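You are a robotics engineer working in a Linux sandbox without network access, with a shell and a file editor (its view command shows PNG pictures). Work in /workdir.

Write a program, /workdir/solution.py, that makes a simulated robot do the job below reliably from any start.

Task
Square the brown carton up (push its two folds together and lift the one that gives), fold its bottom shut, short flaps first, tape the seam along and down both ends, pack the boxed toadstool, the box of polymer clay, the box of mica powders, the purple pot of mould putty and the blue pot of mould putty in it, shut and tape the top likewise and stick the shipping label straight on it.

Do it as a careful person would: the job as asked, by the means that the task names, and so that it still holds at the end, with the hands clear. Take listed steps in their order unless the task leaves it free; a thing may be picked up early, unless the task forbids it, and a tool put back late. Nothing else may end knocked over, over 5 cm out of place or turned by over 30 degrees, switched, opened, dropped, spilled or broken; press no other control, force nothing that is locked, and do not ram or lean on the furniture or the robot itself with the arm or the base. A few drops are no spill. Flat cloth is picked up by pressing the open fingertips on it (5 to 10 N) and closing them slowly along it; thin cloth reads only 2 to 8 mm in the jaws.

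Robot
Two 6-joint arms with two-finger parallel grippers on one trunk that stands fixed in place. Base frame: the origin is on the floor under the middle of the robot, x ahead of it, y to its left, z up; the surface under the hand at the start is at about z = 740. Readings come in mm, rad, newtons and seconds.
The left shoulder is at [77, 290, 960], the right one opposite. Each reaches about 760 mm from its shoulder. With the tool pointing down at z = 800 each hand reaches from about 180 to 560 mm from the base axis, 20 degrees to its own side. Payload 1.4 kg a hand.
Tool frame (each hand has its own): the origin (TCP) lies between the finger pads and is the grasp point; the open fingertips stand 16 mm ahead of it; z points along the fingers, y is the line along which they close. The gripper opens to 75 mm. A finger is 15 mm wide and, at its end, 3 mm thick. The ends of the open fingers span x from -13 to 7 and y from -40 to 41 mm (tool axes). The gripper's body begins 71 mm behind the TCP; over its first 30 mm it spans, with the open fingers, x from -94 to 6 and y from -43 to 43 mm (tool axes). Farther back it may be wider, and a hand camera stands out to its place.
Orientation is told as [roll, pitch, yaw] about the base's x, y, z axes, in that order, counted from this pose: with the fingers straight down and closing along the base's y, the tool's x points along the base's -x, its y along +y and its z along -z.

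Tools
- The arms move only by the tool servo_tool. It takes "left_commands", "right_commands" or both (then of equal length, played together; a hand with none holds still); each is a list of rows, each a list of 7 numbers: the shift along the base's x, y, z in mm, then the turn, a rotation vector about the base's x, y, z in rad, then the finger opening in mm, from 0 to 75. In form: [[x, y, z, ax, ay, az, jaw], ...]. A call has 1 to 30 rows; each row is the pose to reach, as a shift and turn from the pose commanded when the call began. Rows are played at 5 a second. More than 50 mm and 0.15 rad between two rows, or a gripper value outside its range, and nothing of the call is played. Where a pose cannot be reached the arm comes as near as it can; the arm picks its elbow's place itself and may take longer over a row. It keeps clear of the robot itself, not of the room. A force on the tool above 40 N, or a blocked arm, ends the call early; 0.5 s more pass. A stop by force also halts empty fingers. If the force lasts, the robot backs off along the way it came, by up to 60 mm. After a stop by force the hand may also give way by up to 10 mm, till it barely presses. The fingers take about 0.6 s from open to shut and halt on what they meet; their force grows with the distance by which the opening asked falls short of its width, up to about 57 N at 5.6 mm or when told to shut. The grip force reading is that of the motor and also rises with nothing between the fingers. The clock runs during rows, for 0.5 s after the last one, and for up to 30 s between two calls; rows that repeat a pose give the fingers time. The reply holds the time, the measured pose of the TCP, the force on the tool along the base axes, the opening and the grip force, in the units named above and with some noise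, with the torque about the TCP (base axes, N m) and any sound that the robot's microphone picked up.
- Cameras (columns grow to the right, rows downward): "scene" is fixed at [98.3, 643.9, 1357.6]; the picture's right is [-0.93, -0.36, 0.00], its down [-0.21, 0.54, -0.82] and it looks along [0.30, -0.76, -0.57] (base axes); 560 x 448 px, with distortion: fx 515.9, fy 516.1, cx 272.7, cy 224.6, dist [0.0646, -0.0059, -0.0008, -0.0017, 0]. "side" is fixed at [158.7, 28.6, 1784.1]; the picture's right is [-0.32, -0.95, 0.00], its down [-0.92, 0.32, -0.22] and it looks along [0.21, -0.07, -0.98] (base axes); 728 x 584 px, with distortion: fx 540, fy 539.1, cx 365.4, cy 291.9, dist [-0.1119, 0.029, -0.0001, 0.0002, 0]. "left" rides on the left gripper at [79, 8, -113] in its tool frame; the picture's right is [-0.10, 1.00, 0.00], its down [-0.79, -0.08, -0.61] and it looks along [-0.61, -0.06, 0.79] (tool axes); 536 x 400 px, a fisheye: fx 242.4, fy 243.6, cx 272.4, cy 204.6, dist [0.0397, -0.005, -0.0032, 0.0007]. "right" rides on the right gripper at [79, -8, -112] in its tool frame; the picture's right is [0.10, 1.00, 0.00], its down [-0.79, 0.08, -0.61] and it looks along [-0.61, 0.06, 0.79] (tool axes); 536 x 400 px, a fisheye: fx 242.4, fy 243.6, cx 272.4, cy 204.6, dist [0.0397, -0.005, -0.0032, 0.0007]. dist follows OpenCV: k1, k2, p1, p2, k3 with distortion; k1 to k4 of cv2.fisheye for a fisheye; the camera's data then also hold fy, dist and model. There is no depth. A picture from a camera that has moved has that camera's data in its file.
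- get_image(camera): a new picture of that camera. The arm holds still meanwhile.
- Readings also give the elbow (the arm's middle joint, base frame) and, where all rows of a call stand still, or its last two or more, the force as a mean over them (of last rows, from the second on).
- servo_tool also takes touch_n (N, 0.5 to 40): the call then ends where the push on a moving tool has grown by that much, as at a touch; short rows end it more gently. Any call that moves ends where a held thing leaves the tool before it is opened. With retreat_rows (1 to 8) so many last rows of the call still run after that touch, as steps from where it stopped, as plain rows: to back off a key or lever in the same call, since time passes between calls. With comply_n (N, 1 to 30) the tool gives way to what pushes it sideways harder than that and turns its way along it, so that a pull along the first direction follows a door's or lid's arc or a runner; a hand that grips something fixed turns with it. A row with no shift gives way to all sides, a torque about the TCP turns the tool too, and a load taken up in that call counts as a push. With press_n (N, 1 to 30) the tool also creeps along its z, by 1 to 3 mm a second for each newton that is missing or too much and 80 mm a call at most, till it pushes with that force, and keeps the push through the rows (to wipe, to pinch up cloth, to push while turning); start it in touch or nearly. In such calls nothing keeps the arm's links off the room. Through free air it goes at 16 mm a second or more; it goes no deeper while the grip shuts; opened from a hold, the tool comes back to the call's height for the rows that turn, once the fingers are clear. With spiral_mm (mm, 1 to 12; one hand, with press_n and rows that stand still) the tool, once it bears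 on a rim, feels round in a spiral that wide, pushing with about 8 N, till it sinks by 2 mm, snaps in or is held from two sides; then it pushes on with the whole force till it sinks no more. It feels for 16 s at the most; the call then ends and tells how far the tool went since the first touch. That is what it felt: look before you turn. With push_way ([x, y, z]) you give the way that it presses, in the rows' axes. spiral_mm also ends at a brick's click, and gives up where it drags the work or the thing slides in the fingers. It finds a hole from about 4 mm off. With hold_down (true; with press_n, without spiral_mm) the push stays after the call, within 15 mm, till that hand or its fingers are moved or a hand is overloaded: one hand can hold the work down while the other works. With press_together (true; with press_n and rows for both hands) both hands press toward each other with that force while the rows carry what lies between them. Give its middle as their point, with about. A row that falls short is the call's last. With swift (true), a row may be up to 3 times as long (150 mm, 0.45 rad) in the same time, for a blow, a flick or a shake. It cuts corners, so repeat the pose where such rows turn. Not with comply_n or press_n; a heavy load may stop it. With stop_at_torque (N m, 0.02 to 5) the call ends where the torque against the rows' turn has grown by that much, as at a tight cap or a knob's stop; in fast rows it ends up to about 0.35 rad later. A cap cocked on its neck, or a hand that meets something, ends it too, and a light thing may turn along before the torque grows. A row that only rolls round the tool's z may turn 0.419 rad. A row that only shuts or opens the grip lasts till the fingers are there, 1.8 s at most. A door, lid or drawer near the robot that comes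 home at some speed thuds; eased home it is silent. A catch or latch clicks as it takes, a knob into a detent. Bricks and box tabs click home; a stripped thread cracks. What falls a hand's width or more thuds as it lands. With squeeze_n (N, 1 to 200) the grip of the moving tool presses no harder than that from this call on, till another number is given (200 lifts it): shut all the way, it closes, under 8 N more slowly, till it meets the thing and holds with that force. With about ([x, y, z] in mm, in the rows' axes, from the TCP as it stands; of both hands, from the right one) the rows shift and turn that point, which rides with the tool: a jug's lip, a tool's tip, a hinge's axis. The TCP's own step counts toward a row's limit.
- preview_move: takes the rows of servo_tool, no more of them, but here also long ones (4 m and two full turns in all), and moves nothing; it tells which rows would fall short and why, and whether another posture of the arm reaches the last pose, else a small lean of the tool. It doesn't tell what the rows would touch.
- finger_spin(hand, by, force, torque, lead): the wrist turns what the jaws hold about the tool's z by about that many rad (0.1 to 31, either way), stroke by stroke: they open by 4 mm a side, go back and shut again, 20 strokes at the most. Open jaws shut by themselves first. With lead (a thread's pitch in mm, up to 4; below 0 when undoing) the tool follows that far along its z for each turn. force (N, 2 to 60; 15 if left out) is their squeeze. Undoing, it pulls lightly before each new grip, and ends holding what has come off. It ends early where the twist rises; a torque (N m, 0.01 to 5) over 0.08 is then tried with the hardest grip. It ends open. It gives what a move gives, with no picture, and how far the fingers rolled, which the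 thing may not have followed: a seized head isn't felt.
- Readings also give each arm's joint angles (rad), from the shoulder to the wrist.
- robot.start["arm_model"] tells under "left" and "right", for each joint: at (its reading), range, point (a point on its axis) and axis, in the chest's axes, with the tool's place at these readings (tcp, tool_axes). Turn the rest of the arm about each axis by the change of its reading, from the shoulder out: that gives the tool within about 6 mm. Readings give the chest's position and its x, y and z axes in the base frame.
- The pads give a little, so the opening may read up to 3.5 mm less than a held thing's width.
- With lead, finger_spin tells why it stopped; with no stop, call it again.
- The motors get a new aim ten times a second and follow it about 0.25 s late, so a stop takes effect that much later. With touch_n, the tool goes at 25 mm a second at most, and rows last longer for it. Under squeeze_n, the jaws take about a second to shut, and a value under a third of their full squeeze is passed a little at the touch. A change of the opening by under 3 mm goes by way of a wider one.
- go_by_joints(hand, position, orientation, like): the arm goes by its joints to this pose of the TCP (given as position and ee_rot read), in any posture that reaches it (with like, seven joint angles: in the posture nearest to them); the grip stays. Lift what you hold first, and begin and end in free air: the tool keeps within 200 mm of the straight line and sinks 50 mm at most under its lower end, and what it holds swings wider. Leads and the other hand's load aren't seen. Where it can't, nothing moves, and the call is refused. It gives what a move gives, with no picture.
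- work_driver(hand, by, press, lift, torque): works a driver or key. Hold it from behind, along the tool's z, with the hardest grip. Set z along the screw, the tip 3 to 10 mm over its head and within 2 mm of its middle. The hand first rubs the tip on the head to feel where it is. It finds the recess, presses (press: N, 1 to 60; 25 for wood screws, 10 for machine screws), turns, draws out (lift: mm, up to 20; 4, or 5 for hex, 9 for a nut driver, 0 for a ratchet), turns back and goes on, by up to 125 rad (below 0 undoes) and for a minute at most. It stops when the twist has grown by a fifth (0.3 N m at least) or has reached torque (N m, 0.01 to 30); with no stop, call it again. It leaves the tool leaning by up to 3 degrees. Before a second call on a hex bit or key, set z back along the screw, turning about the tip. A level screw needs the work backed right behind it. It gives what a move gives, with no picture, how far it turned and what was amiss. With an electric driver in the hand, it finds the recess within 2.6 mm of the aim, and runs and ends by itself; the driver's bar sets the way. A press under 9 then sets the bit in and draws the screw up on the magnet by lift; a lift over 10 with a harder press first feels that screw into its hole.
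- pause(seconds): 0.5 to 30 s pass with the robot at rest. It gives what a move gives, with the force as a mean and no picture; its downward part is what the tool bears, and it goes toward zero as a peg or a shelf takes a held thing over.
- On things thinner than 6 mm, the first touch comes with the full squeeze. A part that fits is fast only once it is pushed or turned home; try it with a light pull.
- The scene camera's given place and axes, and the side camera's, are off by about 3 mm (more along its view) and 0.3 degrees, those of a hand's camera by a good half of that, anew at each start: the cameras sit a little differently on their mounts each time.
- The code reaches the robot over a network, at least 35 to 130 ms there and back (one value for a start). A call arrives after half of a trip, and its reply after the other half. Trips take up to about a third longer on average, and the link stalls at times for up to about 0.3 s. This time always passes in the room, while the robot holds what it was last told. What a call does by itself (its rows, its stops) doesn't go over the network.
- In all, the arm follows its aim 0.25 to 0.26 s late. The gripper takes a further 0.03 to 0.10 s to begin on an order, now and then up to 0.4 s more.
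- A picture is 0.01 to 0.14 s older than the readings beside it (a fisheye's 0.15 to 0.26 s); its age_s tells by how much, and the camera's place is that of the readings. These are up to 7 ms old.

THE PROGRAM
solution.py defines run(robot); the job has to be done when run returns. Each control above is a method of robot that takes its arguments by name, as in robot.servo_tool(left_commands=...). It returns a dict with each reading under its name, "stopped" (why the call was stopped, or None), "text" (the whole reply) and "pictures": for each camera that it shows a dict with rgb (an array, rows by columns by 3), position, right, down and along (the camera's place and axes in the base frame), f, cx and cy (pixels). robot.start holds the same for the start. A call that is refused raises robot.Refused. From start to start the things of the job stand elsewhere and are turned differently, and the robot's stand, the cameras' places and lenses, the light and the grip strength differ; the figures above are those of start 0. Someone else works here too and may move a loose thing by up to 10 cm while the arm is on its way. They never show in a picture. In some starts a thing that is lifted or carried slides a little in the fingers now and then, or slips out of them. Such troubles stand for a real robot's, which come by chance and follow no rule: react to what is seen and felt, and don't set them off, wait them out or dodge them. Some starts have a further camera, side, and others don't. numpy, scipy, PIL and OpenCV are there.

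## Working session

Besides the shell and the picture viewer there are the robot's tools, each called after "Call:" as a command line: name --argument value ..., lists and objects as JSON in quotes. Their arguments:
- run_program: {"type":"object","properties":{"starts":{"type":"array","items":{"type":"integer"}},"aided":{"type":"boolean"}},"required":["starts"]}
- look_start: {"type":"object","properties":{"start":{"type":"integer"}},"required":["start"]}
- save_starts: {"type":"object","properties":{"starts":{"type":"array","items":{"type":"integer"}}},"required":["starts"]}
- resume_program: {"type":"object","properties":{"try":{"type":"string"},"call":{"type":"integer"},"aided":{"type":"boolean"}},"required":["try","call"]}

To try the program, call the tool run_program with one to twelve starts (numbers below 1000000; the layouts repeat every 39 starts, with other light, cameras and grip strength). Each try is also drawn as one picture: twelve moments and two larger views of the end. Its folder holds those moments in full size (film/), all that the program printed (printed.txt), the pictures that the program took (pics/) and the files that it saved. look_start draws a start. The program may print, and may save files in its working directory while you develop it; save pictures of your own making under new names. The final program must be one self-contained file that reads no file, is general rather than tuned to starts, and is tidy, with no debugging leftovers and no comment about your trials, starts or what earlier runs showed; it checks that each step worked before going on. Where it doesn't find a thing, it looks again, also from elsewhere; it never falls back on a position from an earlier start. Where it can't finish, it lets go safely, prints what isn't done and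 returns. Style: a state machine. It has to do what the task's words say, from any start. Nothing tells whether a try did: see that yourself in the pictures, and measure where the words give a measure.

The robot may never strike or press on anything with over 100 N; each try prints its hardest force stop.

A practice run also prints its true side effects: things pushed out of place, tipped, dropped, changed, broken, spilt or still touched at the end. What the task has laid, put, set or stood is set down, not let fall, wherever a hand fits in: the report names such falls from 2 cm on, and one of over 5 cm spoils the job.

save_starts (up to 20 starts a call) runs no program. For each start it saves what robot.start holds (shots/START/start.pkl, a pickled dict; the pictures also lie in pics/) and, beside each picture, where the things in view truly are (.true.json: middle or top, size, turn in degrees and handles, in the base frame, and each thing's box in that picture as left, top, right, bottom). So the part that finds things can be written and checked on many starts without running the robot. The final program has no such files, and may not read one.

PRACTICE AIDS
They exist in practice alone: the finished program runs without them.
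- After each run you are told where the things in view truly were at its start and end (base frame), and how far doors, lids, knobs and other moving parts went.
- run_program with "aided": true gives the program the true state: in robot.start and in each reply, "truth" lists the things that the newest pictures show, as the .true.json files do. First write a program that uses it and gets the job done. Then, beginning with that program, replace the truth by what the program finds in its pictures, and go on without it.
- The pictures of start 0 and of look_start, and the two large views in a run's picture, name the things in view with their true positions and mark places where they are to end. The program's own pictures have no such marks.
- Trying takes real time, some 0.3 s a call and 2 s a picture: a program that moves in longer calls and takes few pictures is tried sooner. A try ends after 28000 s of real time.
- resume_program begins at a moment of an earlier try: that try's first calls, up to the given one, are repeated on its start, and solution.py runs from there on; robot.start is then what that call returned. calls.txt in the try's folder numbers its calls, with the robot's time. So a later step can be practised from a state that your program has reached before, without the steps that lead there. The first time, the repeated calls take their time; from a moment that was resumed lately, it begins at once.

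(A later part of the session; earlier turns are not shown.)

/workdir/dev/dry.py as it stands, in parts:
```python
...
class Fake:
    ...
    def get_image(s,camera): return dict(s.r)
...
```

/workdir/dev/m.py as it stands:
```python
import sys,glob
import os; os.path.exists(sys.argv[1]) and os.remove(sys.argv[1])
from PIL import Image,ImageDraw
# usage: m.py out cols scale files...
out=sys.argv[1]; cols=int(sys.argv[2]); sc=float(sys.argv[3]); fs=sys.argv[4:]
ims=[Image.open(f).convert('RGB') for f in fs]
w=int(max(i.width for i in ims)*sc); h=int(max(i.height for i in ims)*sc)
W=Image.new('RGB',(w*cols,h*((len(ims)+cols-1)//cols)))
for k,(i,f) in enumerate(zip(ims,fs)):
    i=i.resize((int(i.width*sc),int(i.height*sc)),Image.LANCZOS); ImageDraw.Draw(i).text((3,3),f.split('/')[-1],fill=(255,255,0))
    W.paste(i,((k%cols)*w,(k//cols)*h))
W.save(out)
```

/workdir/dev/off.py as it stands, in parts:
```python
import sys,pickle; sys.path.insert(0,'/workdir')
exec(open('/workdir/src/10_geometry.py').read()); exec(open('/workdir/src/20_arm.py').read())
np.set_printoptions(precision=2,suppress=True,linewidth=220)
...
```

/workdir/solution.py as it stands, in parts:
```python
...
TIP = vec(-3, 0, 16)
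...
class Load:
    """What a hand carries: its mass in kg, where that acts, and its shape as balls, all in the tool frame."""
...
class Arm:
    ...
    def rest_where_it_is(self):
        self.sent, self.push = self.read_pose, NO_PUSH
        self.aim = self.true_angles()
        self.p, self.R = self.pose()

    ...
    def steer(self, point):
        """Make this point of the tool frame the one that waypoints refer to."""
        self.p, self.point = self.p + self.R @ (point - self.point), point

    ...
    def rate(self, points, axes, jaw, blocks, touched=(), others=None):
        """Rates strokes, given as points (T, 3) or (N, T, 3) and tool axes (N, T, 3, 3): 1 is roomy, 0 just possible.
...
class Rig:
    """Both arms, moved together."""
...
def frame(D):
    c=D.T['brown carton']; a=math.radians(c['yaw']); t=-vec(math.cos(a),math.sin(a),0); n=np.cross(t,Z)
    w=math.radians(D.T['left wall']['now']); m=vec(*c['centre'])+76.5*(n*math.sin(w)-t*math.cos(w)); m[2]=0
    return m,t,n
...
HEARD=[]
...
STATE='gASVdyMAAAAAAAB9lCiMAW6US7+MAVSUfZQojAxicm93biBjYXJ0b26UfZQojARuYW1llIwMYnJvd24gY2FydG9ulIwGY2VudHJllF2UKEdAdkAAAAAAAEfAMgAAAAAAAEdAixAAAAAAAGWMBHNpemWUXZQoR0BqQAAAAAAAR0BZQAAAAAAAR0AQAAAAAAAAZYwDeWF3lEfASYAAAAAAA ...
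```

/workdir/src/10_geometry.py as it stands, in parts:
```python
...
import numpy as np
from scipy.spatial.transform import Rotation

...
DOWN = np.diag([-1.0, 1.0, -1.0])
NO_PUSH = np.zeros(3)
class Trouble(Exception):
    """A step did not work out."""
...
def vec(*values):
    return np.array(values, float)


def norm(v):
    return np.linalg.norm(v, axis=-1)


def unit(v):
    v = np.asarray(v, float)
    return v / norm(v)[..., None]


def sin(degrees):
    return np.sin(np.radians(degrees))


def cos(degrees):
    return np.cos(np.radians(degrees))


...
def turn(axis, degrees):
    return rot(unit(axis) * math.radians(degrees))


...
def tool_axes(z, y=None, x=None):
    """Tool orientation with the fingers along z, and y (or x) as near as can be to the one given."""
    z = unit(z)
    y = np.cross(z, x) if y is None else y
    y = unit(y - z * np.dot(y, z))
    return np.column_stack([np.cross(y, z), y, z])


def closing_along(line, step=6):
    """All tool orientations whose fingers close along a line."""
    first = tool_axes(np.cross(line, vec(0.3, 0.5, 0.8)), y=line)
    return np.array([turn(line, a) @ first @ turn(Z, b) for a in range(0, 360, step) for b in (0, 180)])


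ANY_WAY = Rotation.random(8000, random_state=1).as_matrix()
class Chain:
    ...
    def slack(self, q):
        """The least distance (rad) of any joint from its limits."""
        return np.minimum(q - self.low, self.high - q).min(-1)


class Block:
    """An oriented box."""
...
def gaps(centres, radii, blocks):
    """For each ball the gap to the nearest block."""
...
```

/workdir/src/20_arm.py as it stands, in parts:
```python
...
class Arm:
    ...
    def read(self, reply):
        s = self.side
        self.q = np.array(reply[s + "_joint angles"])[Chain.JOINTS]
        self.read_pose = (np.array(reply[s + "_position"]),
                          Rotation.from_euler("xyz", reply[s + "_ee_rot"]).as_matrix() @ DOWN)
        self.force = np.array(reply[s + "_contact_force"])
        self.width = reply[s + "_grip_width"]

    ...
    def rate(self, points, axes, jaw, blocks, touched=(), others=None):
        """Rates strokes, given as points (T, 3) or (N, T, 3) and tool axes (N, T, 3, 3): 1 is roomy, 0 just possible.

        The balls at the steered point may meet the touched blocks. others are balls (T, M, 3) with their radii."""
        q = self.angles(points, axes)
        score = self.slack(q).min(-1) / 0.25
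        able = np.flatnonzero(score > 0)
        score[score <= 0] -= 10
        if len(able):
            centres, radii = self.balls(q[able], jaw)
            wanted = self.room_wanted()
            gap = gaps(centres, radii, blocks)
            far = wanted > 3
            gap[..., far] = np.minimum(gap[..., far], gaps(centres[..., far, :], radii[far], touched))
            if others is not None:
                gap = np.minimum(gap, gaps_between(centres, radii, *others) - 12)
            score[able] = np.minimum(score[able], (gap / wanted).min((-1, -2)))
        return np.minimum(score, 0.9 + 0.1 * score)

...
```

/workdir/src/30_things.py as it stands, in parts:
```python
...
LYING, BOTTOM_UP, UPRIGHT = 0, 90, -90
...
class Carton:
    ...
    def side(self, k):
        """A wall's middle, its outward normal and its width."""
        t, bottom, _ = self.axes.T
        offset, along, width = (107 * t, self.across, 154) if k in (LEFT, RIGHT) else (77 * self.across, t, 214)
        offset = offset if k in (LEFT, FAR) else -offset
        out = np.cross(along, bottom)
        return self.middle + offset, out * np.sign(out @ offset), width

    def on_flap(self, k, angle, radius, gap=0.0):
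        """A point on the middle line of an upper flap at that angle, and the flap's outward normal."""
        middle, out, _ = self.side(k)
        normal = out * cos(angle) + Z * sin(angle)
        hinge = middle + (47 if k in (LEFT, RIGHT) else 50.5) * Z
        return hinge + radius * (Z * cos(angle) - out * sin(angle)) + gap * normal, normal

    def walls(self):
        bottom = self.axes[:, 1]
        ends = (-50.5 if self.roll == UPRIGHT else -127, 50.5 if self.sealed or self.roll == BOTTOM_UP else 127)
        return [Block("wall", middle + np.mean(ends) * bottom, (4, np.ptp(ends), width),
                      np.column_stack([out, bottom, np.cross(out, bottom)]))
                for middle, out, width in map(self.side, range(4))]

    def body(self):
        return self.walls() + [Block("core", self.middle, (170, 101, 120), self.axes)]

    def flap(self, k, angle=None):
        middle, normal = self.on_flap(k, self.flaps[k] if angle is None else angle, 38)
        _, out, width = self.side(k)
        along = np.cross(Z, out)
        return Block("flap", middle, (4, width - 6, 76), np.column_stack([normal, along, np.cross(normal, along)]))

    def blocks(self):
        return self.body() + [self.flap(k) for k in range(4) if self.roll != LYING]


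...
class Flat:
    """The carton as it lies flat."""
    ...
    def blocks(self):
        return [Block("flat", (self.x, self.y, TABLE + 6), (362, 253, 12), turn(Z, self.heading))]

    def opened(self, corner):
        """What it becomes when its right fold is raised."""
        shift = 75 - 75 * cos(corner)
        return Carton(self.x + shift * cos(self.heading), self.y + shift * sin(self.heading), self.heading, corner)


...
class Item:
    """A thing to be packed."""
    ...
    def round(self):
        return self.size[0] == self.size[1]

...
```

View /workdir/pics/a.png

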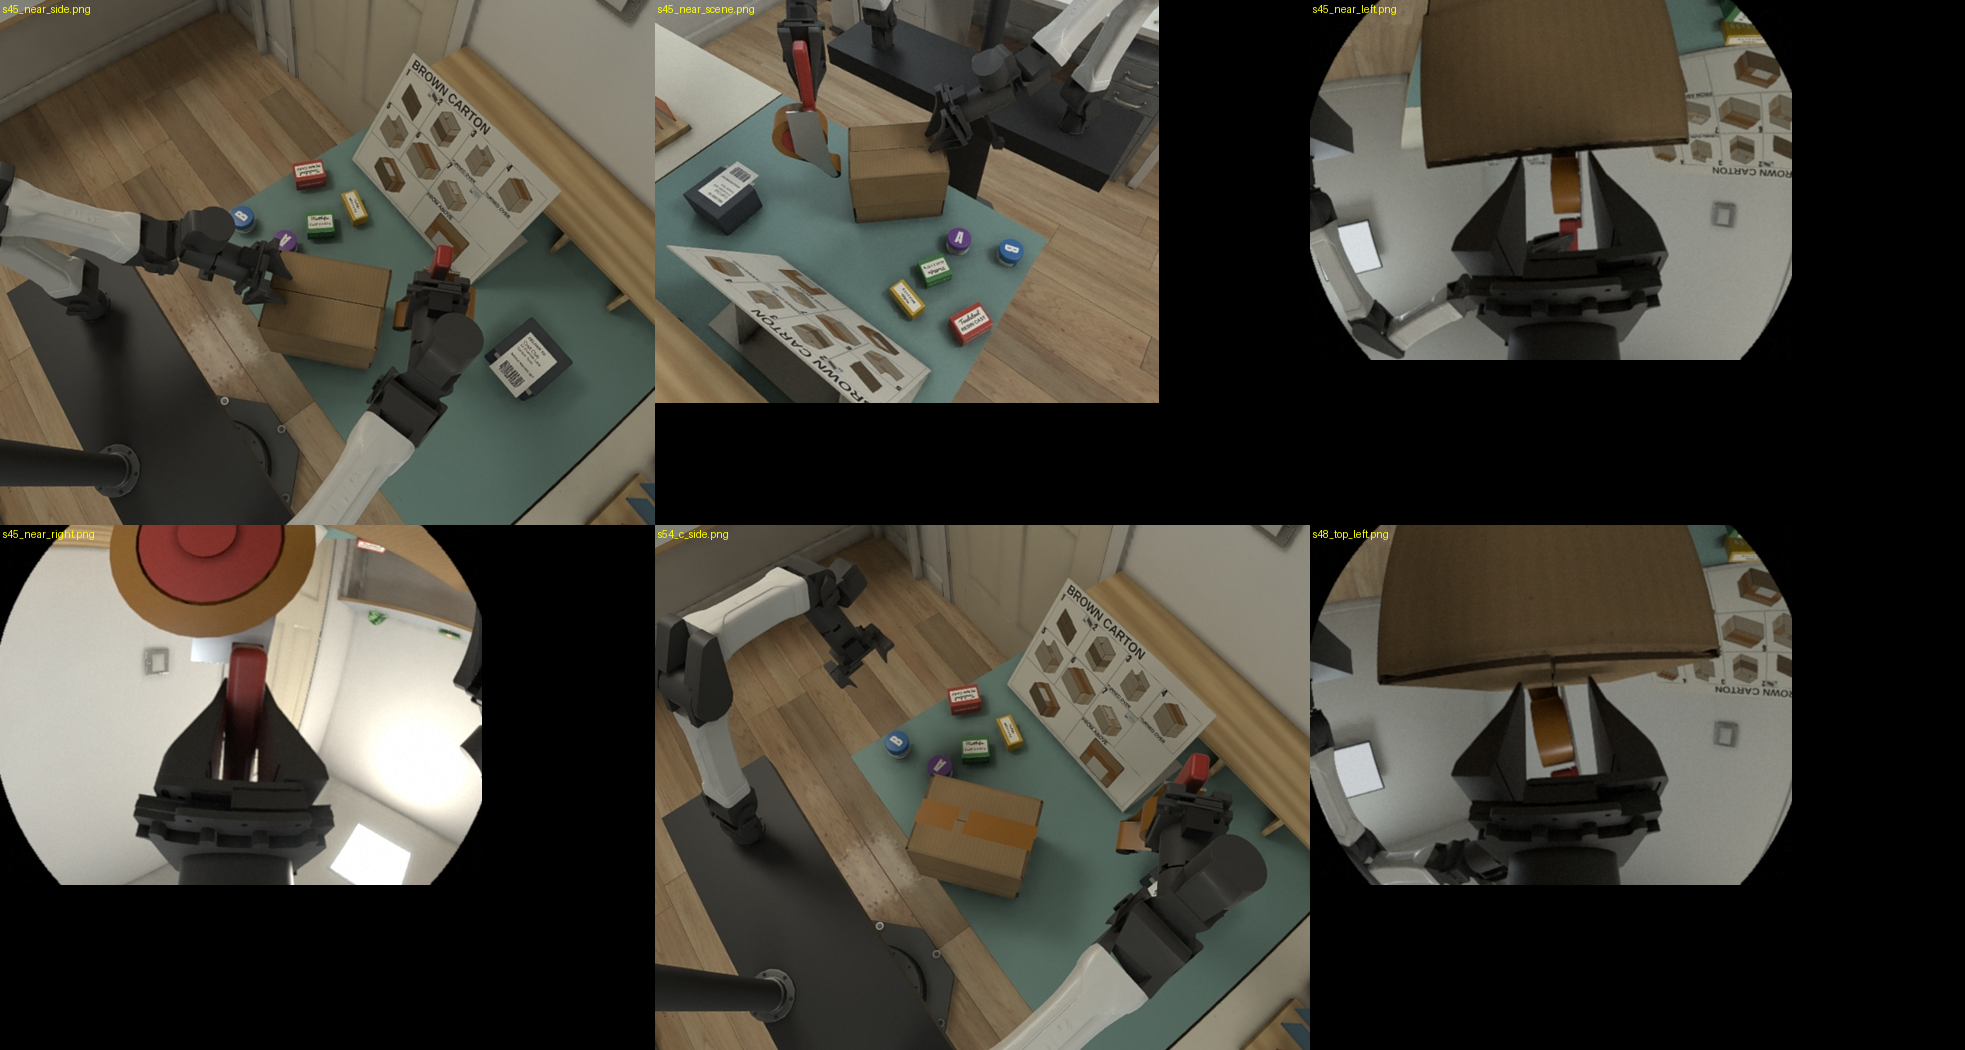

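```bash
cd /workdir && cat > src/50_job.py <<'E'
# ---------------------------------------------------------------- the job

def likeness(choices, R):
    """1 for the same orientation, 0 for a quarter turn away."""
    return (np.einsum("nij,ij->n", choices, R) - 1) / 2


def pushing(force):
    """A waypoint that only changes the push."""
    return None, None, None, force


def jaws(width):
    """Waypoints that give the fingers time to reach an opening."""
    return [(None, None, width)] * 5


class Job:
    """The state machine. Each state is a method that returns the next one."""

    def __init__(self, robot):
        self.rig = Rig(robot)
        self.left, self.right = self.rig.arms
        self.eyes = Eyes(self.rig)
        self.carton = self.gun = self.gun_home = self.grip = None
        self.items, self.packed = [], []

    # ------------------------------------------------------------ planning

    def room(self, but=None):
        """Everything that stands around, the carton excepted."""
        loose = self.items + ([self.gun] if self.gun and self.grip is None else [])
        return self.eyes.furniture + [block for thing in loose if thing is not but for block in thing.blocks()]

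    def choose(self, arm, points, choices, jaw, avoid=(), touched=(), others=None, turns=np.eye(3), liking=0, but=None):
        """The tool orientation that leaves most room along a stroke."""
        score = arm.rate(np.reshape(points, (-1, 3)), turns @ choices[:, None], jaw, self.room(but) + list(avoid),
                         touched, others)
        best = (score + liking).argmax()
        rated(arm, score[best], choices[best])  # DEBUG
        if score[best] < -5:
            raise Trouble(f"the {arm.side} hand finds no posture for its work")
        return choices[best]

    def go(self, arm, p, R, jaw, speed=220):
        self.rig.go(arm, p, R, jaw, self.room() + (self.carton.blocks() if self.carton else []), speed)

    def stand_back(self, *arms):
        for arm in arms:
            arm.steer(TIP)
            self.go(arm, vec(330, arm.sign * 330, 1010), tool_axes(vec(0.6, -0.2 * arm.sign, -1), x=-X), 75)

    def site(self):
        """A free place for the standing carton that both arms reach, with its length toward the left shoulder."""
        x, y = np.mgrid[240:580:10, -340:40:10].reshape(2, -1)
        c = np.column_stack([x, y, np.full(x.shape, TABLE + 20)])
        to_left, to_right = ((arm.base - c) * vec(1, 1, 0) for arm in self.rig.arms)
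        t = unit(to_left)
        a, b = np.mgrid[-1:1:7j, -1:1:7j].reshape(2, -1, 1, 1)
        outline = c + a * 110 * t + b * 92 * np.cross(t, Z)
        free = gaps(outline, 0, [block for block in self.room() if block.name != "table"]).min(0)
        inside = outline[..., 0].min(0) - self.eyes.front
        cost = (np.hypot(norm(to_left) - 545, 0.5 * (norm(to_right) - 420))
                + 3 * np.maximum(35 - free, 0) + 10 * np.maximum(15 - free, 0) + 10 * np.maximum(12 - inside, 0))
        best = cost.argmin()
        return dict(x=x[best], y=y[best], heading=math.degrees(math.atan2(t[best, 1], t[best, 0])))

    # ------------------------------------------------------------ the carton

    def square(self):
        """Pushes the two folds together, lifts the right one, and bends the walls past square so that they stay."""
        flat, left, right = self.carton, self.left, self.right
        c, t = vec(flat.x, flat.y, TABLE), turn(Z, flat.heading) @ X
        n = np.cross(t, Z)

        def arc(angle):
            return c - (33 + 150 * cos(angle)) * t + (2 + 150 * sin(angle) - min(angle, 60) / 8) * Z

        shift = -40 * t
        for arm, jaw, stroke in ((left, 0, [c + 190 * t + 8 * Z, c + 183 * t + shift + 8 * Z]),
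                                 (right, 10, [c - 190 * t + 12 * Z, arc(60), arc(100) + shift, arc(135) + shift])):
            leans = [(out, back) for out in range(15, 36, 5) for back in range(-10, 41, 5)]
            choices = np.array([turn(t, -back) @ tool_axes(-Z * cos(out) - arm.sign * t * sin(out), x=-n)
                                for out, back in leans])
            R = self.choose(arm, stroke, choices, jaw, liking=np.array([out / 40 - abs(back) / 200 for out, back in leans]))
            self.go(arm, c + arm.sign * 192 * t + 70 * Z, R, jaw)
        self.rig.move({arm: [(arm.p - 60 * Z,)] for arm in self.rig.arms})
        self.rig.move({left: [(c + 192 * t, None, None, -4 * Z), (c + 183 * t, None, None, -4 * Z - 4 * t)],
                       right: [(c - 192 * t + 5 * Z, None, None, -4 * Z), (c - 180 * t + 5 * Z, None, None, 8 * t - 4 * Z)]},
                      speed=15)
        self.rig.move({right: [(c - 180 * t + 25 * Z, None, None, 8 * t)]}, speed=20)
        for force in (12, 15, 18):
            self.rig.move({left: [pushing((2 - force) * t - 6 * Z)],
                           right: [(c - 180 * t + (15 + force) * Z, None, None, force * (t - 0.08 * Z))]}, speed=5)
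            snap(self, "push")  # DEBUG
            if right.pose()[0][2] > TABLE + 22:
                break
        self.rig.move({left: [pushing(-2 * t - 4 * Z)], right: [(arc(30), None, None, 2 * t)]}, speed=40)
        steps = np.linspace(0, 1, 9)
        self.rig.move({left: [(c + 183 * t + s * shift + 4 * Z, None, None, -2 * t) for s in steps],
                       right: [(arc(35 + 55 * s) + s * shift,) for s in steps]}, speed=70)
        self.rig.move({left: [pushing(NO_PUSH), (left.p + 10 * t + 50 * Z,), (left.p + 130 * t + 150 * Z,)],
                       right: [pushing(-3 * Z)]})
        self.rig.move({right: [(arc(a) + shift, None, None, -2 * Z) for a in range(100, 137, 9)]}, speed=60)
        snap(self, "over")  # DEBUG
        self.rig.move({right: [(arc(a) + shift, None, None, NO_PUSH) for a in range(130, 85, -10)]
                       + [(arc(90) + shift + 40 * Z - 20 * t,)]}, speed=80)
        self.carton = self.eyes.carton(replace(flat, x=flat.x + shift[0], y=flat.y + shift[1]).opened(80))
        return self.stand_bottom_up

    def carry(self, goal):
        """Takes the carton between both hands and sets it down in another pose."""
        start, left, right = self.carton, self.left, self.right
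        around = [block for block in self.room() if block.name != "table"]
        poses = [replace(start, **{name: getattr(start, name) * (1 - s) + getattr(goal, name) * s
                                   for name in ("x", "y", "heading", "roll")}) for s in np.linspace(0, 1, 7)]
        middles = []
        for pose in poses:
            corners = np.concatenate([wall.corners() for wall in pose.walls()])
            points = (corners[:, None] + corners) / 2
            lift = next((h for h in range(14, 70, 8) if gaps(points + h * Z, 0, around).min() > 12), 70)
            middles.append(pose.middle + lift * Z)
        middles, outs = np.array(middles), np.array([pose.side(LEFT)[1] for pose in poses])
        reach = 107 * sin(start.corner) + 6
        turns = {left: np.array([pose.axes @ start.axes.T for pose in poses]),
                 right: np.array([turn(Z, pose.heading - start.heading) for pose in poses])}
        choices = {left: np.concatenate([closing_along(turn(outs[0], a) @ start.across) for a in range(0, 180, 15)]),
                   right: ANY_WAY}
        paths = {}
        for arm, jaw in ((left, 64), (right, 0)):
            out = arm.sign * outs
            points = middles + reach * out
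            first, last = start.middle + reach * out[0], poses[-1].middle + reach * out[-1]
            inward = -choices[arm][:, :, 2] @ out[0]
            fit = inward > 0.3
            R = self.choose(arm, [first + 20 * out[0], *points[2:5:2], last + 20 * out[-1]], choices[arm][fit], jaw,
                            turns=turns[arm][::2],
                            liking=0.3 * inward[fit] + np.minimum(arm.rate(first[None], choices[arm][fit, None], jaw, [],
                                                                           start.blocks()), 1))
            self.go(arm, first + 25 * out[0], R, jaw)
            paths[arm] = ([(first,), pushing(-7 * out[0])]
                          + [(p, B @ R, None, -7 * o) for p, B, o in zip(points, turns[arm], out)]
                          + [(last - 3 * Z,), pushing(NO_PUSH), (last + 28 * out[-1],)])
        self.rig.move({arm: path[:3] for arm, path in paths.items()}, speed=30)
        self.rig.move({arm: path[3:-3] for arm, path in paths.items()}, speed=70)
        snap(self, "carried")  # DEBUG
        self.rig.move({arm: path[-3:] for arm, path in paths.items()}, speed=30)
        self.carton = self.eyes.carton(goal)

    def stand_bottom_up(self):
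        self.carry(replace(self.carton, roll=BOTTOM_UP, **self.site()))
        return self.fold_short_flaps

    def fold_short_flaps(self):
        """Bends both short flaps in at once, so far that they stay nearly level."""
        carton, left, right = self.carton, self.left, self.right
        angles = (min(*carton.flaps[:2], 0) - 18, 40, 90, 138)
        aside = -carton.across * 1.4 * 107 * (carton.across @ carton.frame()[1])

        def tip(arm, angle):
            p, normal = carton.on_flap(LEFT if arm is left else RIGHT, angle, 62 - max(angle, 0) / 20, 6)
            return p + arm.sign * aside, -normal * max(angle, 0) / 28

        axes = {left: [], right: []}
        for angle in angles[::-1]:
            bent = replace(carton, flaps=(angle, angle, 0, 0)).blocks()
            others = None
            for arm, jaw, choices in ((left, 44, closing_along(carton.across)), (right, 0, ANY_WAY)):
                p = tip(arm, angle)[0]
                half = Block("half", carton.middle - 90 * carton.frame()[1], (200, 900, 900), turn(Z, carton.heading))
                R = self.choose(arm, p, choices, jaw, [half] * (arm is left), bent, others,
                                liking=2 * likeness(choices, axes[arm][0]) if axes[arm] else 0)
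                axes[arm].insert(0, R)
                others = arm.balls(arm.angles(p, R), jaw)
        paths = {}
        for arm, jaw in ((left, 44), (right, 0)):
            self.go(arm, tip(arm, angles[0])[0], axes[arm][0], jaw)
            fine = np.linspace(angles[0], angles[-1], 13)
            between = Slerp(angles, Rotation.from_matrix(axes[arm]))(fine).as_matrix()
            paths[arm] = [(tip(arm, a)[0], R, None, tip(arm, a)[1]) for a, R in zip(fine, between)]
        self.rig.move(paths, speed=50)
        snap(self, "bent")  # DEBUG
        self.rig.move({arm: [(p, R, None, NO_PUSH) for p, R, *_ in path[:3:-1]] for arm, path in paths.items()}, speed=70)
        self.stand_back(left, right)
        self.carton = self.eyes.carton(replace(carton, flaps=(76, 76, 0, 0)))
        return self.fold_long_flaps

    def fold_long_flaps(self):
        """Shuts the long flaps over the short ones; ends with the left hand holding both down."""
        carton, left, right, move = self.carton, self.left, self.right, self.rig.move
        top, t, n = carton.frame()

        between = top - 32 * carton.across - 13 * Z
        R = self.choose(right, [between, between + 45 * Z], closing_along(carton.side(LEFT)[1], 3), 75,
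                        [carton.flap(FAR, a) for a in (0, 20, 40)] + [carton.flap(NEAR)])
        self.go(right, between + 45 * Z, R, 75)
        move({right: [(between, None, None, -3 * Z)]}, speed=40)
        snap(self, "pressed")  # DEBUG

        pad, angles = vec(-3, 0, 4), np.linspace(carton.flaps[FAR], 60, 5)
        left.steer(pad)
        corner = np.array([carton.on_flap(FAR, a, 62)[0] + 93 * t for a in angles])
        turns = np.array([turn(-t, a) for a in angles])
        choices = closing_along(n, 5)
        R = self.choose(left, corner, choices, 6, [carton.flap(NEAR, a) for a in (0, 20, 40, 60)], carton.body(),
                        right.balls(), turns, -0.5 * choices[:, :, 2] @ t)
        self.go(left, corner[0] - 45 * turns[0] @ R[:, 2], turns[0] @ R, 45)
        move({left: [(corner[0],), ()] + jaws(0)}, speed=50)
        move({left: [(corner[i], turns[i] @ R, None, -(i + 1) * Z) for i in range(1, 5)]}, speed=50)
        move({right: [(between + 45 * Z - 10 * n, None, None, NO_PUSH)]})
        snap(self, "far")  # DEBUG

        self.carton = replace(carton, flaps=(88, 88, 60, carton.flaps[NEAR]))
        hinge = carton.on_flap(FAR, 0, 0)[0]
        left.steer(pad + left.R.T @ (hinge - left.p))
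        plough = ((-112, 58, 0, 0), (-95, 58, 3, 1), (-80, 56, 6, 2), (-60, 53, 6, 3), (-35, 48, 5, 4), (-22, 30, 4, 6),
                  (-20, 15, 2, 8), (-20, 3, 0, 10))
        way = [(top + out * n + up * Z, None, None, ahead * n - down * Z) for out, up, ahead, down in plough]
        choices = np.array([tool_axes(-Z + lean * n, x=-n) for lean in (0.2, 0.3, 0.4, 0.5)])
        self.go(right, way[0][0], self.choose(right, [w[0] for w in way], choices, 0, liking=-choices[:, :, 2] @ n), 0)
        move({right: way[1:], left: [pushing(-4 * Z - ahead * n) for _, _, ahead, _ in plough[1:]]}, speed=50)
        snap(self, "near")  # DEBUG
        left.steer(pad)
        eased = carton.on_flap(FAR, 35, 62)[0] + 93 * t
        move({right: [pushing(-13 * Z)], left: [(eased, turn(-t, 35) @ R, None, NO_PUSH), *jaws(20), (eased + 40 * t,)]},
             speed=50)

        self.carton = replace(carton, flaps=(90, 90, 34, 90))
        left.steer(TIP)
        angles = (25, 45, 60, 75, 90)
        way = [carton.on_flap(FAR, a, 66 - a / 8, 5) for a in angles]
        points = np.array([p for p, _ in way]) - 24 * n + 65 * t
        choices = closing_along(n)
        R = self.choose(left, points, choices, 45, (), carton.body(), right.balls(), liking=-choices[:, 2, 2])
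        self.go(left, points[0] + 25 * Z, R, 45)
        move({left: [(p, None, None, -normal * (a - 25) / 10) for p, (_, normal), a in zip(points, way, angles)]}, speed=50)
        move({left: [pushing(-9.5 * Z)], right: [pushing(NO_PUSH), (right.p + 40 * Z - 50 * n - 40 * t,)]})
        self.carton = self.eyes.carton(replace(carton, flaps=(90, 90, 90, 90)))
        return self.tape

    # ------------------------------------------------------------ the tape gun

    def take_gun(self, grip):
        """Grips the handle; grip gives the tool's axes in the gun's frame."""
        arm, gun = self.right, self.gun
        arm.steer(TIP)
        self.go(arm, gun.at(Gun.GRIP) + 70 * Z, gun.axes @ grip, 65)
        self.rig.move({arm: [(gun.at(Gun.GRIP),), ()] + jaws(0)}, speed=60)
        self.grip = grip
        balls = np.column_stack([TIP + (Gun.BALLS[:, :3] - Gun.GRIP) @ grip, Gun.BALLS[:, 3]])
        arm.load = Load(0.45, TIP + (Gun.WEIGHT - Gun.GRIP) @ grip, balls)
        self.rig.move({arm: [(arm.p + 25 * Z,)]}, speed=50)

    def lay_gun(self, gun):
        arm = self.right
        arm.steer(TIP)
        if arm.p[2] > TABLE + 60:
            self.go(arm, gun.at(Gun.GRIP) + 70 * Z, gun.axes @ self.grip, 0, speed=150)
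        self.rig.move({arm: [(gun.at(Gun.GRIP) + 25 * Z, gun.axes @ self.grip), (gun.at(Gun.GRIP),)]}, speed=60)
        arm.load, self.grip, self.gun = Load(), None, gun
        self.rig.move({arm: [(), ()] + jaws(65) + [(arm.p + 80 * Z,)]})
        self.gun = self.eyes.gun(gun)

    def ready_gun(self):
        """Turns the gun on the table till the wrist can take it the way that taping needs."""
        arm, gun = self.right, self.gun
        places = [replace(gun, y=gun.y - 30, heading=gun.heading + a) for a in range(0, 100, 5)]
        place = next(p for p in places if arm.slack(arm.angles(p.at(Gun.GRIP), p.axes @ TAPING_GRIP)) > 0.1)
        self.take_gun(PLAIN_GRIP)
        self.lay_gun(place)
        return self.square

    def tape(self):
        """Rolls one strip up one end, along the seam and down the other end, while the left hand steadies the carton."""
        carton, left, right, move = self.carton, self.left, self.right, self.rig.move
        top, t, n = carton.frame()
        self.take_gun(TAPING_GRIP)
        move({right: [(right.p + 70 * Z,)]})
        right.steer(TIP + (Gun.ROLLER - Gun.GRIP) @ self.grip)

        def roller(along, up, tilt, ahead=0.0, down=0.0):
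            nose = -t * cos(tilt) - Z * sin(tilt)
            axes = np.column_stack([nose, np.cross(nose, n), -n])
            return top + along * t + up * Z, axes @ self.grip, None, ahead * t - down * Z

        middle, choices = top + 10 * t + 5 * Z, closing_along(n, 3)
        R = self.choose(left, middle, choices, 45, (), carton.body(), liking=-choices[:, 2, 2])
        move({left: [(middle, R)]}, speed=40)
        self.go(right, *roller(-150, -42, 85)[:2], 0, speed=150)
        self.grip, point = self.eyes.gun_in_hand(self.grip)
        right.steer(point)
        move({right: [roller(-140, -42, 85)]})
        snap(self, "gun", save=True)  # DEBUG
        move({right: [roller(-121, -42, 85), roller(-120, -42, 85, 5), (), roller(-120, 0, 85, 5), roller(-118, 10, 85, 2, 0),
                      roller(-108, 17, 85), roller(-102, 13, 85, 0, 6), roller(-60, 13, 85, 0, 6)],
              left: [(), pushing(-9.5 * Z - 2 * t), (), (), pushing(-9.5 * Z)]}, speed=30)
        snap(self, "begun")  # DEBUG
        stroke = [roller(102, 13, 38, 0, 7), roller(112, 12, 38, -2, 4), roller(120, 0, 38, -5), roller(120, -45, 38, -5)]
        move({left: [pushing(NO_PUSH), (left.p + 30 * Z + 20 * t,)]})
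        passing = [right.balls(right.angles(*roller(s, 13, 85 - (s + 60) * 47 / 162)[:2])) for s in range(-60, 125, 20)]
        beside = top + 50 * t + 58 * n + 5 * Z
        R = self.choose(left, beside, ANY_WAY, 0, (), carton.body(), [np.concatenate(part) for part in zip(*passing)],
                        liking=-0.5 * ANY_WAY[:, 2, 2])
        self.go(left, beside + 25 * Z, R, 0)
        move({left: [(beside,), pushing(-9.5 * Z)]}, speed=50)
        snap(self, "beside")  # DEBUG
        move({right: stroke[:1]}, speed=40)
        snap(self, "along")  # DEBUG
        move({right: stroke[1:], left: [(), pushing(-9.5 * Z + 2 * t)]}, speed=30)
        snap(self, "down")  # DEBUG
        move({right: [roller(124, -45, 38), roller(175, -25, 38)], left: [pushing(-9.5 * Z)]}, speed=60)
        move({left: [pushing(NO_PUSH), (left.p + 40 * Z + 30 * n,)], right: [(), roller(175, 50, 38)]})
        self.lay_gun(self.gun)
        self.carton = self.eyes.carton(replace(carton, sealed=True))
        return self.turn_over if carton.roll == BOTTOM_UP else self.label

    def turn_over(self):
        for roll in (LYING, UPRIGHT):
            self.carry(replace(self.carton, roll=roll, flaps=(0, 0, 0, 0), **self.site()))
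        return None


PLAIN_GRIP = turn(Y, -10) @ DOWN
TAPING_GRIP = turn(Y, -15) @ turn(Z, 180) @ DOWN
E
sed -i 's/import Rotation$/import Rotation, Slerp/' src/10_geometry.py
cat > dev/true_eyes.py <<'E'
class Eyes:
    def __init__(s,rig):
        s.rig=rig; s.front=320
        s.furniture=[Block('table',(820,0,640),(1000,2000,200)),Block('bar',(0,0,840),(240,900,120)),Block('post',(0,0,1200),(70,70,700)),Block('printer',(710,-285,778),(150,120,76)),Block('board',(810,100,860),(6,420,280),turn(Y,25))]
    def carton(s,guess):
        T=snap(JOB[0],'carton',('side','scene')); return true_carton(TRUTH,guess)
    def gun(s,guess):
        snap(JOB[0],'gun',('right',)); return true_gun(TRUTH)
    def gun_in_hand(s,grip):
        g=turn(Y,3).T@grip
        return g,TIP+(Gun.ROLLER-Gun.GRIP)@g
def setup(job):
    T=TRUTH; c=T['brown carton']; t=turn(Z,c['yaw']+180)@X; m=vec(*c['centre'])-75*t
    job.carton=Flat(m[0],m[1],c['yaw']+180); job.gun=job.gun_home=true_gun(T)
    job.items=[Item(n,tuple(v['size']),*v['centre'][:2],v['yaw']) for n,v in T.items() if n.startswith(('box','pot'))]
    for a in job.rig.arms: a.offset=CAL1[a.side]; a.rest_where_it_is()
E
cat > dev/debug.py <<'E'
import pickle, time, sys, base64, zlib
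np.set_printoptions(precision=1,suppress=True,linewidth=200)
CAL1={'left':vec(4,-20,10,-35,0,10)/1000,'right':vec(-18,-8,0,-17,-30,-29)/1000}
TRUTH={}; HEARD=[]; JOB=[None]; COUNT=[0]; DRY=False; CAMS=('scene',)
def note(rig,reply,arms):
    HEARD.extend(l[7:] if l.startswith('heard') else l[:90] for l in reply['text'].split('\n') if l.startswith(('heard','right hand','left hand','stopped')))
def rated(arm,score,R):
    if DRY: print('  rated',sys._getframe(2).f_code.co_name,arm.side,'%.2f'%score,R[:,2],R[:,0])
    elif score<.3: print('  tight',sys._getframe(2).f_code.co_name,sys._getframe(2).f_lineno,arm.side,'%.2f'%score)
def upd(r):
    seen={}
    for t in r.get('truth',[]):
        n=t['name'].replace('brown carton ','')
        if n in seen and 'pot' in n: n+='2'
        seen[n]=t
    TRUTH.update(seen); return seen
def true_gun(T):
    g=T['red tape gun']; p=vec(*g['centre'])+turn(Z,g['yaw'])@vec(37,9,0); return Gun(p[0],p[1],g['yaw'])
def true_carton(T,guess):
    if DRY: return guess
    c=T['brown carton']; k=replace(guess,x=0,y=0,heading=(c['yaw']+180)%360,corner=T['left wall']['now'])
    m=vec(*c['centre'])+76.5*k.across*(-1 if k.roll<0 else 1)
    end=' top flap' if k.roll<0 else ' bottom flap'; names=('left','right')+(('front','back') if k.roll<0 else ('back','front'))
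    return replace(k,x=m[0],y=m[1],flaps=tuple(T.get(n+end,{'now':0})['now'] for n in names) if k.roll else guess.flaps)
def snap(job,tag,cams=None,save=False):
    if DRY: return {}
    seen={}
    for c in cams or CAMS:
        r=job.rig.robot.get_image(camera=c); seen.update(upd(r))
        cv2.imwrite(f's{COUNT[0]:02d}_{tag}_{c}.png',r['pictures'][c]['rgb'][...,::-1])
    c=seen.get('brown carton')
    print(COUNT[0],tag,' '.join('%s=%.0f'%(''.join(w[0] for w in n.split()[:2]),t['now']) for n,t in sorted(seen.items()) if abs(t.get('now',0))>2.5 and n not in('back wall','right wall')), ('(%d,%d,%d|%d,%d)'%(*c['centre'],c['yaw']+180,c['tilt'])) if c else '', *['%s(%d,%d,%d)w%.0f'%(a.side[0],*np.round(a.pose()[0]-a.p),a.width) for a in job.rig.arms],'+'.join(HEARD).replace(', ',''))
    COUNT[0]+=1; HEARD.clear()
    return seen
class Counted:
    def __init__(s,robot,n,first):
        s._r=robot; s.n=n; s.start={**first,**robot.start}; s.Refused=robot.Refused
    def __getattr__(s,k):
        f=getattr(s._r,k)
        def g(*a,**kw): s.n+=1; return f(*a,**kw)
        return g
def pack_state(o):
    import io
    class P(pickle.Pickler):
        def persistent_id(s,x):
            if isinstance(x,Counted): return 'robot'
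            if isinstance(x,type) and x.__module__==Job.__module__: return x.__name__
    b=io.BytesIO(); P(b).dump(o); return zlib.compress(b.getvalue())
def unpack_state(data,robot):
    import io
    class U(pickle.Unpickler):
        def persistent_load(s,k): return robot if k=='robot' else globals()[k]
    return U(io.BytesIO(zlib.decompress(data))).load()
def checkpoint(job,name):
    if DRY: return
    n=job.rig.robot.n; open(f'ck_{n}.pkl','wb').write(pack_state((job,name,n,TRUTH,COUNT[0]))); print('CK',n,name)
def begin(robot):
    robot=Counted(robot,0,{})
    if 'STATE' in globals():
        job,name,robot.n,T,COUNT[0]=unpack_state(base64.b64decode(STATE),robot); TRUTH.update(T)
    else:
        upd(robot.start); job=Job(robot); setup(job); name='ready_gun'
    JOB[0]=job
    return job,name
def run(robot):
    job,name=begin(robot); state=getattr(job,globals().get('FIRST') or name)
    while state and state.__name__!=globals().get('LAST'):
        state=state(); checkpoint(job,state.__name__ if state else None)
E
cat > mk.sh <<'E'
#!/bin/bash
# mk.sh [checkpoint.pkl]; env X=extra file, FIRST, LAST, N, S(dry start), CAMS
cd /workdir; cat src/10*.py src/20*.py src/30*.py dev/cam.py dev/true_eyes.py src/50*.py dev/debug.py $X > solution.py
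echo "FIRST='$FIRST'; LAST='$LAST'" >> solution.py
if [ -n "$CAMS" ]; then echo "CAMS='$CAMS'.split()" >> solution.py; fi
if [ -n "$1" ]; then echo "STATE='$(base64 -w0 $1)'" >> solution.py; fi
python3 dev/dry.py $S 2>&1 | tail -${N:-3}
E
sed -i 's/^S.Dbg.snap=.*/S.DRY=True; S.Eyes.gun=lambda s,g:g/; s/for d in pickle.loads(base64.b64decode(S.STATE))\[.arms.\]: s.cmd\[d\[.side.\]\]=d\[.sent.\]/for d in S.unpack_state(base64.b64decode(S.STATE),None)[0].rig.arms: s.cmd[d.side]=d.sent; s.r[d.side+"_joint angles"]=np.insert(d.q,2,0)/' dev/dry.py; N=60 ./mk.sh
```

```text
  rated square left 0.97 [ 0.1 -0.6 -0.8] [-1.   0.  -0.1]
  rated square right 1.02 [ 0.   0.6 -0.8] [-1.  0.  0.]
  rated carry left 1.07 [ 0.2 -0.8 -0.5] [ 0.5  0.5 -0.7]
  rated carry right 0.76 [ 0.7  0.6 -0.4] [-0.6  0.3 -0.7]
  rated fold_short_flaps left -5.22 [ 0.6 -0.8 -0.1] [-0.   0.1 -1. ]
Traceback (most recent call last):
  File "/workdir/dev/dry.py", line 30, in <module>
    t=time.time(); S.run(f); print('time',f.r['time'],'cpu',time.time()-t)
                   ~~~~~^^^
  File "/workdir/solution.py", line 1015, in run
    state=state(); checkpoint(job,state.__name__ if state else None)
  File "/workdir/solution.py", line 794, in fold_short_flaps
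    R = self.choose(arm, p, choices, jaw, [half] * (arm is left), bent, others,
  File "/workdir/solution.py", line 665, in choose
    raise Trouble(f"the {arm.side} hand finds no posture for its work")
solution.Trouble: the left hand finds no posture for its work
```

```bash
cd /workdir && python3 - <<'E'
import re
def sub(f,a,b):
    s=open(f).read(); assert a in s,a; open(f,'w').write(s.replace(a,b))
sub('src/30_things.py','''    def blocks(self):
        return self.body() + [self.flap(k) for k in range(4) if self.roll != LYING]
''','''    def boards(self):
        return self.walls() + [self.flap(k) for k in range(4) if self.roll != LYING]

    def blocks(self):
        return self.boards() + self.body()[4:]
''')
sub('src/50_job.py','(angle, angle, 0, 0)).blocks()','(angle, angle, 0, 0)).boards()')
sub('src/20_arm.py','score[score <= 0] -= 10','score[score <= 0] -= 100')
E
cat > dev/sub.py <<'E'
def sub(f,a,b,n=1):
    import glob
    f=glob.glob('/workdir/src/%s*.py'%f)[0] if f.isdigit() else '/workdir/'+f
    s=open(f).read(); assert s.count(a)>=1,('missing',a); assert n==0 or s.count(a)==n,('count',s.count(a),a); open(f,'w').write(s.replace(a,b))
def method(f,name,text):
    import glob,re
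    f=glob.glob('/workdir/src/%s*.py'%f)[0]; s=open(f).read()
    m=list(re.finditer(r'^( *)def %s\(.*?(?=^\1(?:def |@|# ---|class )|^\S|\Z)'%name,s,re.S|re.M)); assert len(m)==1,(name,len(m)); m=m[0]
    old=m.group(0); open(f,'w').write(s[:m.start()]+(text.strip('\n')+old[len(old.rstrip('\n')):] if text else '')+s[m.end():])
E
N=60 ./mk.sh
```

```text
  rated square left 0.97 [ 0.1 -0.6 -0.8] [-1.   0.  -0.1]
  rated square right 1.02 [ 0.   0.6 -0.8] [-1.  0.  0.]
  rated carry left 1.07 [ 0.2 -0.8 -0.5] [ 0.5  0.5 -0.7]
  rated carry right 0.76 [ 0.7  0.6 -0.4] [-0.6  0.3 -0.7]
  rated fold_short_flaps left 0.35 [ 0.3 -0.4 -0.8] [-0.5  0.7 -0.5]
  rated fold_short_flaps right 0.44 [ 0.3  0.2 -1. ] [-0.8 -0.5 -0.3]
  rated fold_short_flaps left 0.45 [ 0.4 -0.5 -0.7] [-0.4  0.6 -0.7]
  rated fold_short_flaps right 1.02 [ 0.3  0.2 -1. ] [-0.8 -0.5 -0.3]
  rated fold_short_flaps left 1.07 [ 0.4 -0.5 -0.7] [-0.4  0.6 -0.7]
  rated fold_short_flaps right 1.13 [ 0.4  0.3 -0.8] [-0.6 -0.6 -0.6]
  rated fold_short_flaps left 1.01 [ 0.5 -0.6 -0.6] [-0.4  0.5 -0.8]
  rated fold_short_flaps right 0.92 [ 0.3  0.5 -0.8] [-0.8 -0.4 -0.5]
  rated fold_long_flaps right 0.07 [ 0.2  0.2 -1. ] [-0.7 -0.6 -0.3]
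  rated fold_long_flaps left -0.26 [ 0.7 -0.7  0. ] [ 0. -0. -1.]
  rated fold_long_flaps right 1.05 [ 0.2  0.3 -0.9] [-0.6 -0.7 -0.4]
  rated fold_long_flaps left 1.05 [ 0.7 -0.6 -0.4] [-0.3  0.3 -0.9]
  rated tape left 1.24 [ 0.5 -0.4 -0.8] [-0.6  0.5 -0.6]
  rated tape left 1.04 [ 0.2 -0.8 -0.6] [-1.  -0.  -0.3]
  rated carry left 1.12 [ 0.3 -0.9 -0.4] [-0.8  0.  -0.6]
  rated carry right 1.13 [ 0.2  0.7 -0.7] [-0.6 -0.5 -0.6]
  rated carry left 1.03 [ 0.4 -0.8 -0.4] [-0.9 -0.2 -0.4]
  rated carry right 0.63 [ 0.2  0.9 -0.4] [-0.7 -0.1 -0.7]
time 248.70000000000005 cpu 7.486637115478516
```

Call:
run_program --starts '[1]' --aided true

```text
start 1: the program crashed; ended at 22 s after 10 calls; force stops 1, the hardest at 40 N; side effects: pk carton is still touched; picture: runs/034_start1/film.png
truly, at the start (base frame, mm): brown carton middle [505.0, 35.0, 742.0], turned -90.0 degrees; boxed toadstool middle [611.0, 346.0, 761.0], turned 155.0 degrees; brown carton inside top [460.0, 35.0, 818.0], turned -90.0 degrees; box of polymer clay middle [553.0, 222.0, 757.0], turned -32.0 degrees; box of mica powders middle [638.0, 186.0, 756.0], turned -100.0 degrees; pot of mould putty middle [460.0, 227.0, 761.0], turned 107.0 degrees; pot of mould putty middle [417.0, 336.0, 761.0], turned 16.0 degrees; shipping label middle [675.0, -285.0, 815.0], turned -90.0 degrees; brown carton left bottom flap middle [420.0, 65.0, 748.0], turned to 0.0 degrees (shut 90.0, open 0.0); red tape gun middle [469.0, -378.0, 769.0], turned 6.0 degrees; brown carton front bottom flap middle [416.0, 35.0, 742.0], turned to 0.0 degrees (shut 90.0, open 0.0); brown carton left wall middle [505.0, 65.0, 748.0], turned to 2.0 degrees (shut 90.0, open 0.0); brown carton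 left top flap middle [590.0, 65.0, 748.0], turned to 0.0 degrees (shut 90.0, open 0.0); brown carton right bottom flap middle [420.0, -145.0, 744.0], turned to -0.0 degrees (shut 90.0, open 0.0); brown carton front top flap middle [594.0, 35.0, 742.0], turned to 0.0 degrees (shut 90.0, open 0.0); brown carton back bottom flap middle [416.0, -115.0, 751.0], turned to 0.0 degrees (shut 90.0, open 0.0)
truly, at the end (base frame, mm): boxed toadstool middle [611.0, 346.0, 761.0], turned 155.0 degrees; brown carton inside top [461.0, 49.0, 818.0], turned -91.0 degrees; box of polymer clay middle [553.0, 222.0, 757.0], turned -32.0 degrees; box of mica powders middle [638.0, 187.0, 756.0], turned -100.0 degrees; pot of mould putty middle [460.0, 227.0, 761.0], turned 107.0 degrees; pot of mould putty middle [417.0, 336.0, 761.0], turned 16.0 degrees; shipping label middle [675.0, -285.0, 815.0], turned -90.0 degrees; brown carton left wall middle [506.0, 78.0, 748.0], turned to 2.0 degrees (shut 90.0, open 0.0); brown carton right wall middle [504.0, -132.0, 744.0], turned to 2.0 degrees (shut 90.0, open 0.0); brown carton left bottom flap middle [421.0, 79.0, 748.0], turned to 0.0 degrees (shut 90.0, open 0.0); brown carton back wall middle [504.0, -102.0, 751.0], turned to 178.0 degrees (shut 90.0, open 0.0); brown carton right bottom flap middle [419.0, -131.0, 744.0], turned to -0.0 degrees (shut 90.0, open 0.0); brown carton right top flap middle [588.0, -133.0, 744.0], turned to -0.0 degrees (shut 90.0, open 0.0); brown carton left top flap middle [591.0, 77.0, 748.0], turned to 0.0 degrees (shut 90.0, open 0.0); brown carton front bottom flap middle [417.0, 49.0, 742.0], turned to 0.0 degrees (shut 90.0, open 0.0); brown carton back bottom flap middle [415.0, -101.0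, 751.0], turned to 0.0 degrees (shut 90.0, open 0.0)
truly, parts that move: brown carton left bottom flap turns from 90 (shut) to 0 (open) degrees: 0 at the start, 0 to 0 on the way, 0 at the end; brown carton front bottom flap turns from 90 (shut) to 0 (open) degrees: 0 at the start, 0 to 0 on the way, 0 at the end; brown carton left wall turns from 90 (shut) to 0 (open) degrees: 2 at the start, 2 to 2 on the way, 2 at the end; brown carton left top flap turns from 90 (shut) to 0 (open) degrees: 0 at the start, 0 to 0 on the way, 0 at the end; brown carton right bottom flap turns from 90 (shut) to 0 (open) degrees: -0 at the start, -0 to -0 on the way, -0 at the end; brown carton front top flap turns from 90 (shut) to 0 (open) degrees: 0 at the start, 0 to 0 on the way, 0 at the end; brown carton back bottom flap turns from 90 (shut) to 0 (open) degrees: 0 at the start, 0 to 0 on the way, 0 at the end; brown carton back wall turns from 90 (shut) to 0 (open) degrees: 178 at the start, 178 to 178 on the way, 178 at the end
0 gun  (505,35,742|90,0) l(0,0,0)w75 r(-2,0,-3)w65 
CK 6 square
Traceback (most recent call last):
  File "solution.py", line 1018, in run
    state=state(); checkpoint(job,state.__name__ if state else None)
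  File "solution.py", line 714, in square
    self.rig.move({left: [(c + 192 * t, None, None, -4 * Z), (c + 183 * t, None, None, -4 * Z - 4 * t)],
    ~~~~~~~~~~~~~^^^^^^^^^^^^^^^^^^^^^^^^^^^^^^^^^^^^^^^^^^^^^^^^^^^^^^^^^^^^^^^^^^^^^^^^^^^^^^^^^^^^^^^
  File "solution.py", line 375, in move
    self.play(rows)
    ~~~~~~~~~^^^^^^
  File "solution.py", line 417, in play
    raise Trouble(reply["stopped"])
<run_path>.Trouble: stopped in row 8 (right hand): the force on the tool passed its limit at 40 N (the readings are from after the stop); the commanded pose is now the measured one
```

```bash
cd /workdir && cut -c1-260 runs/034_start1/calls.txt; ls runs/034_start1/film; python3 dev/m.py pics/a.png 3 0.7 $(ls runs/034_start1/film/* | tail -5 | head -3)
```

```text
1 1.9 s servo_tool
2 5.5 s servo_tool
3 6.7 s servo_tool
4 9.5 s servo_tool
5 12.8 s servo_tool
6 12.9 s get_image
7 15.6 s servo_tool
8 18.8 s servo_tool
9 20.1 s servo_tool
10 22.2 s servo_tool
00_0s.png
01_0s.png
02_6s.png
03_6s.png
04_6s.png
05_13s.png
06_13s.png
07_19s.png
08_19s.png
09_19s.png
10_22s.png
11_22s.png
```

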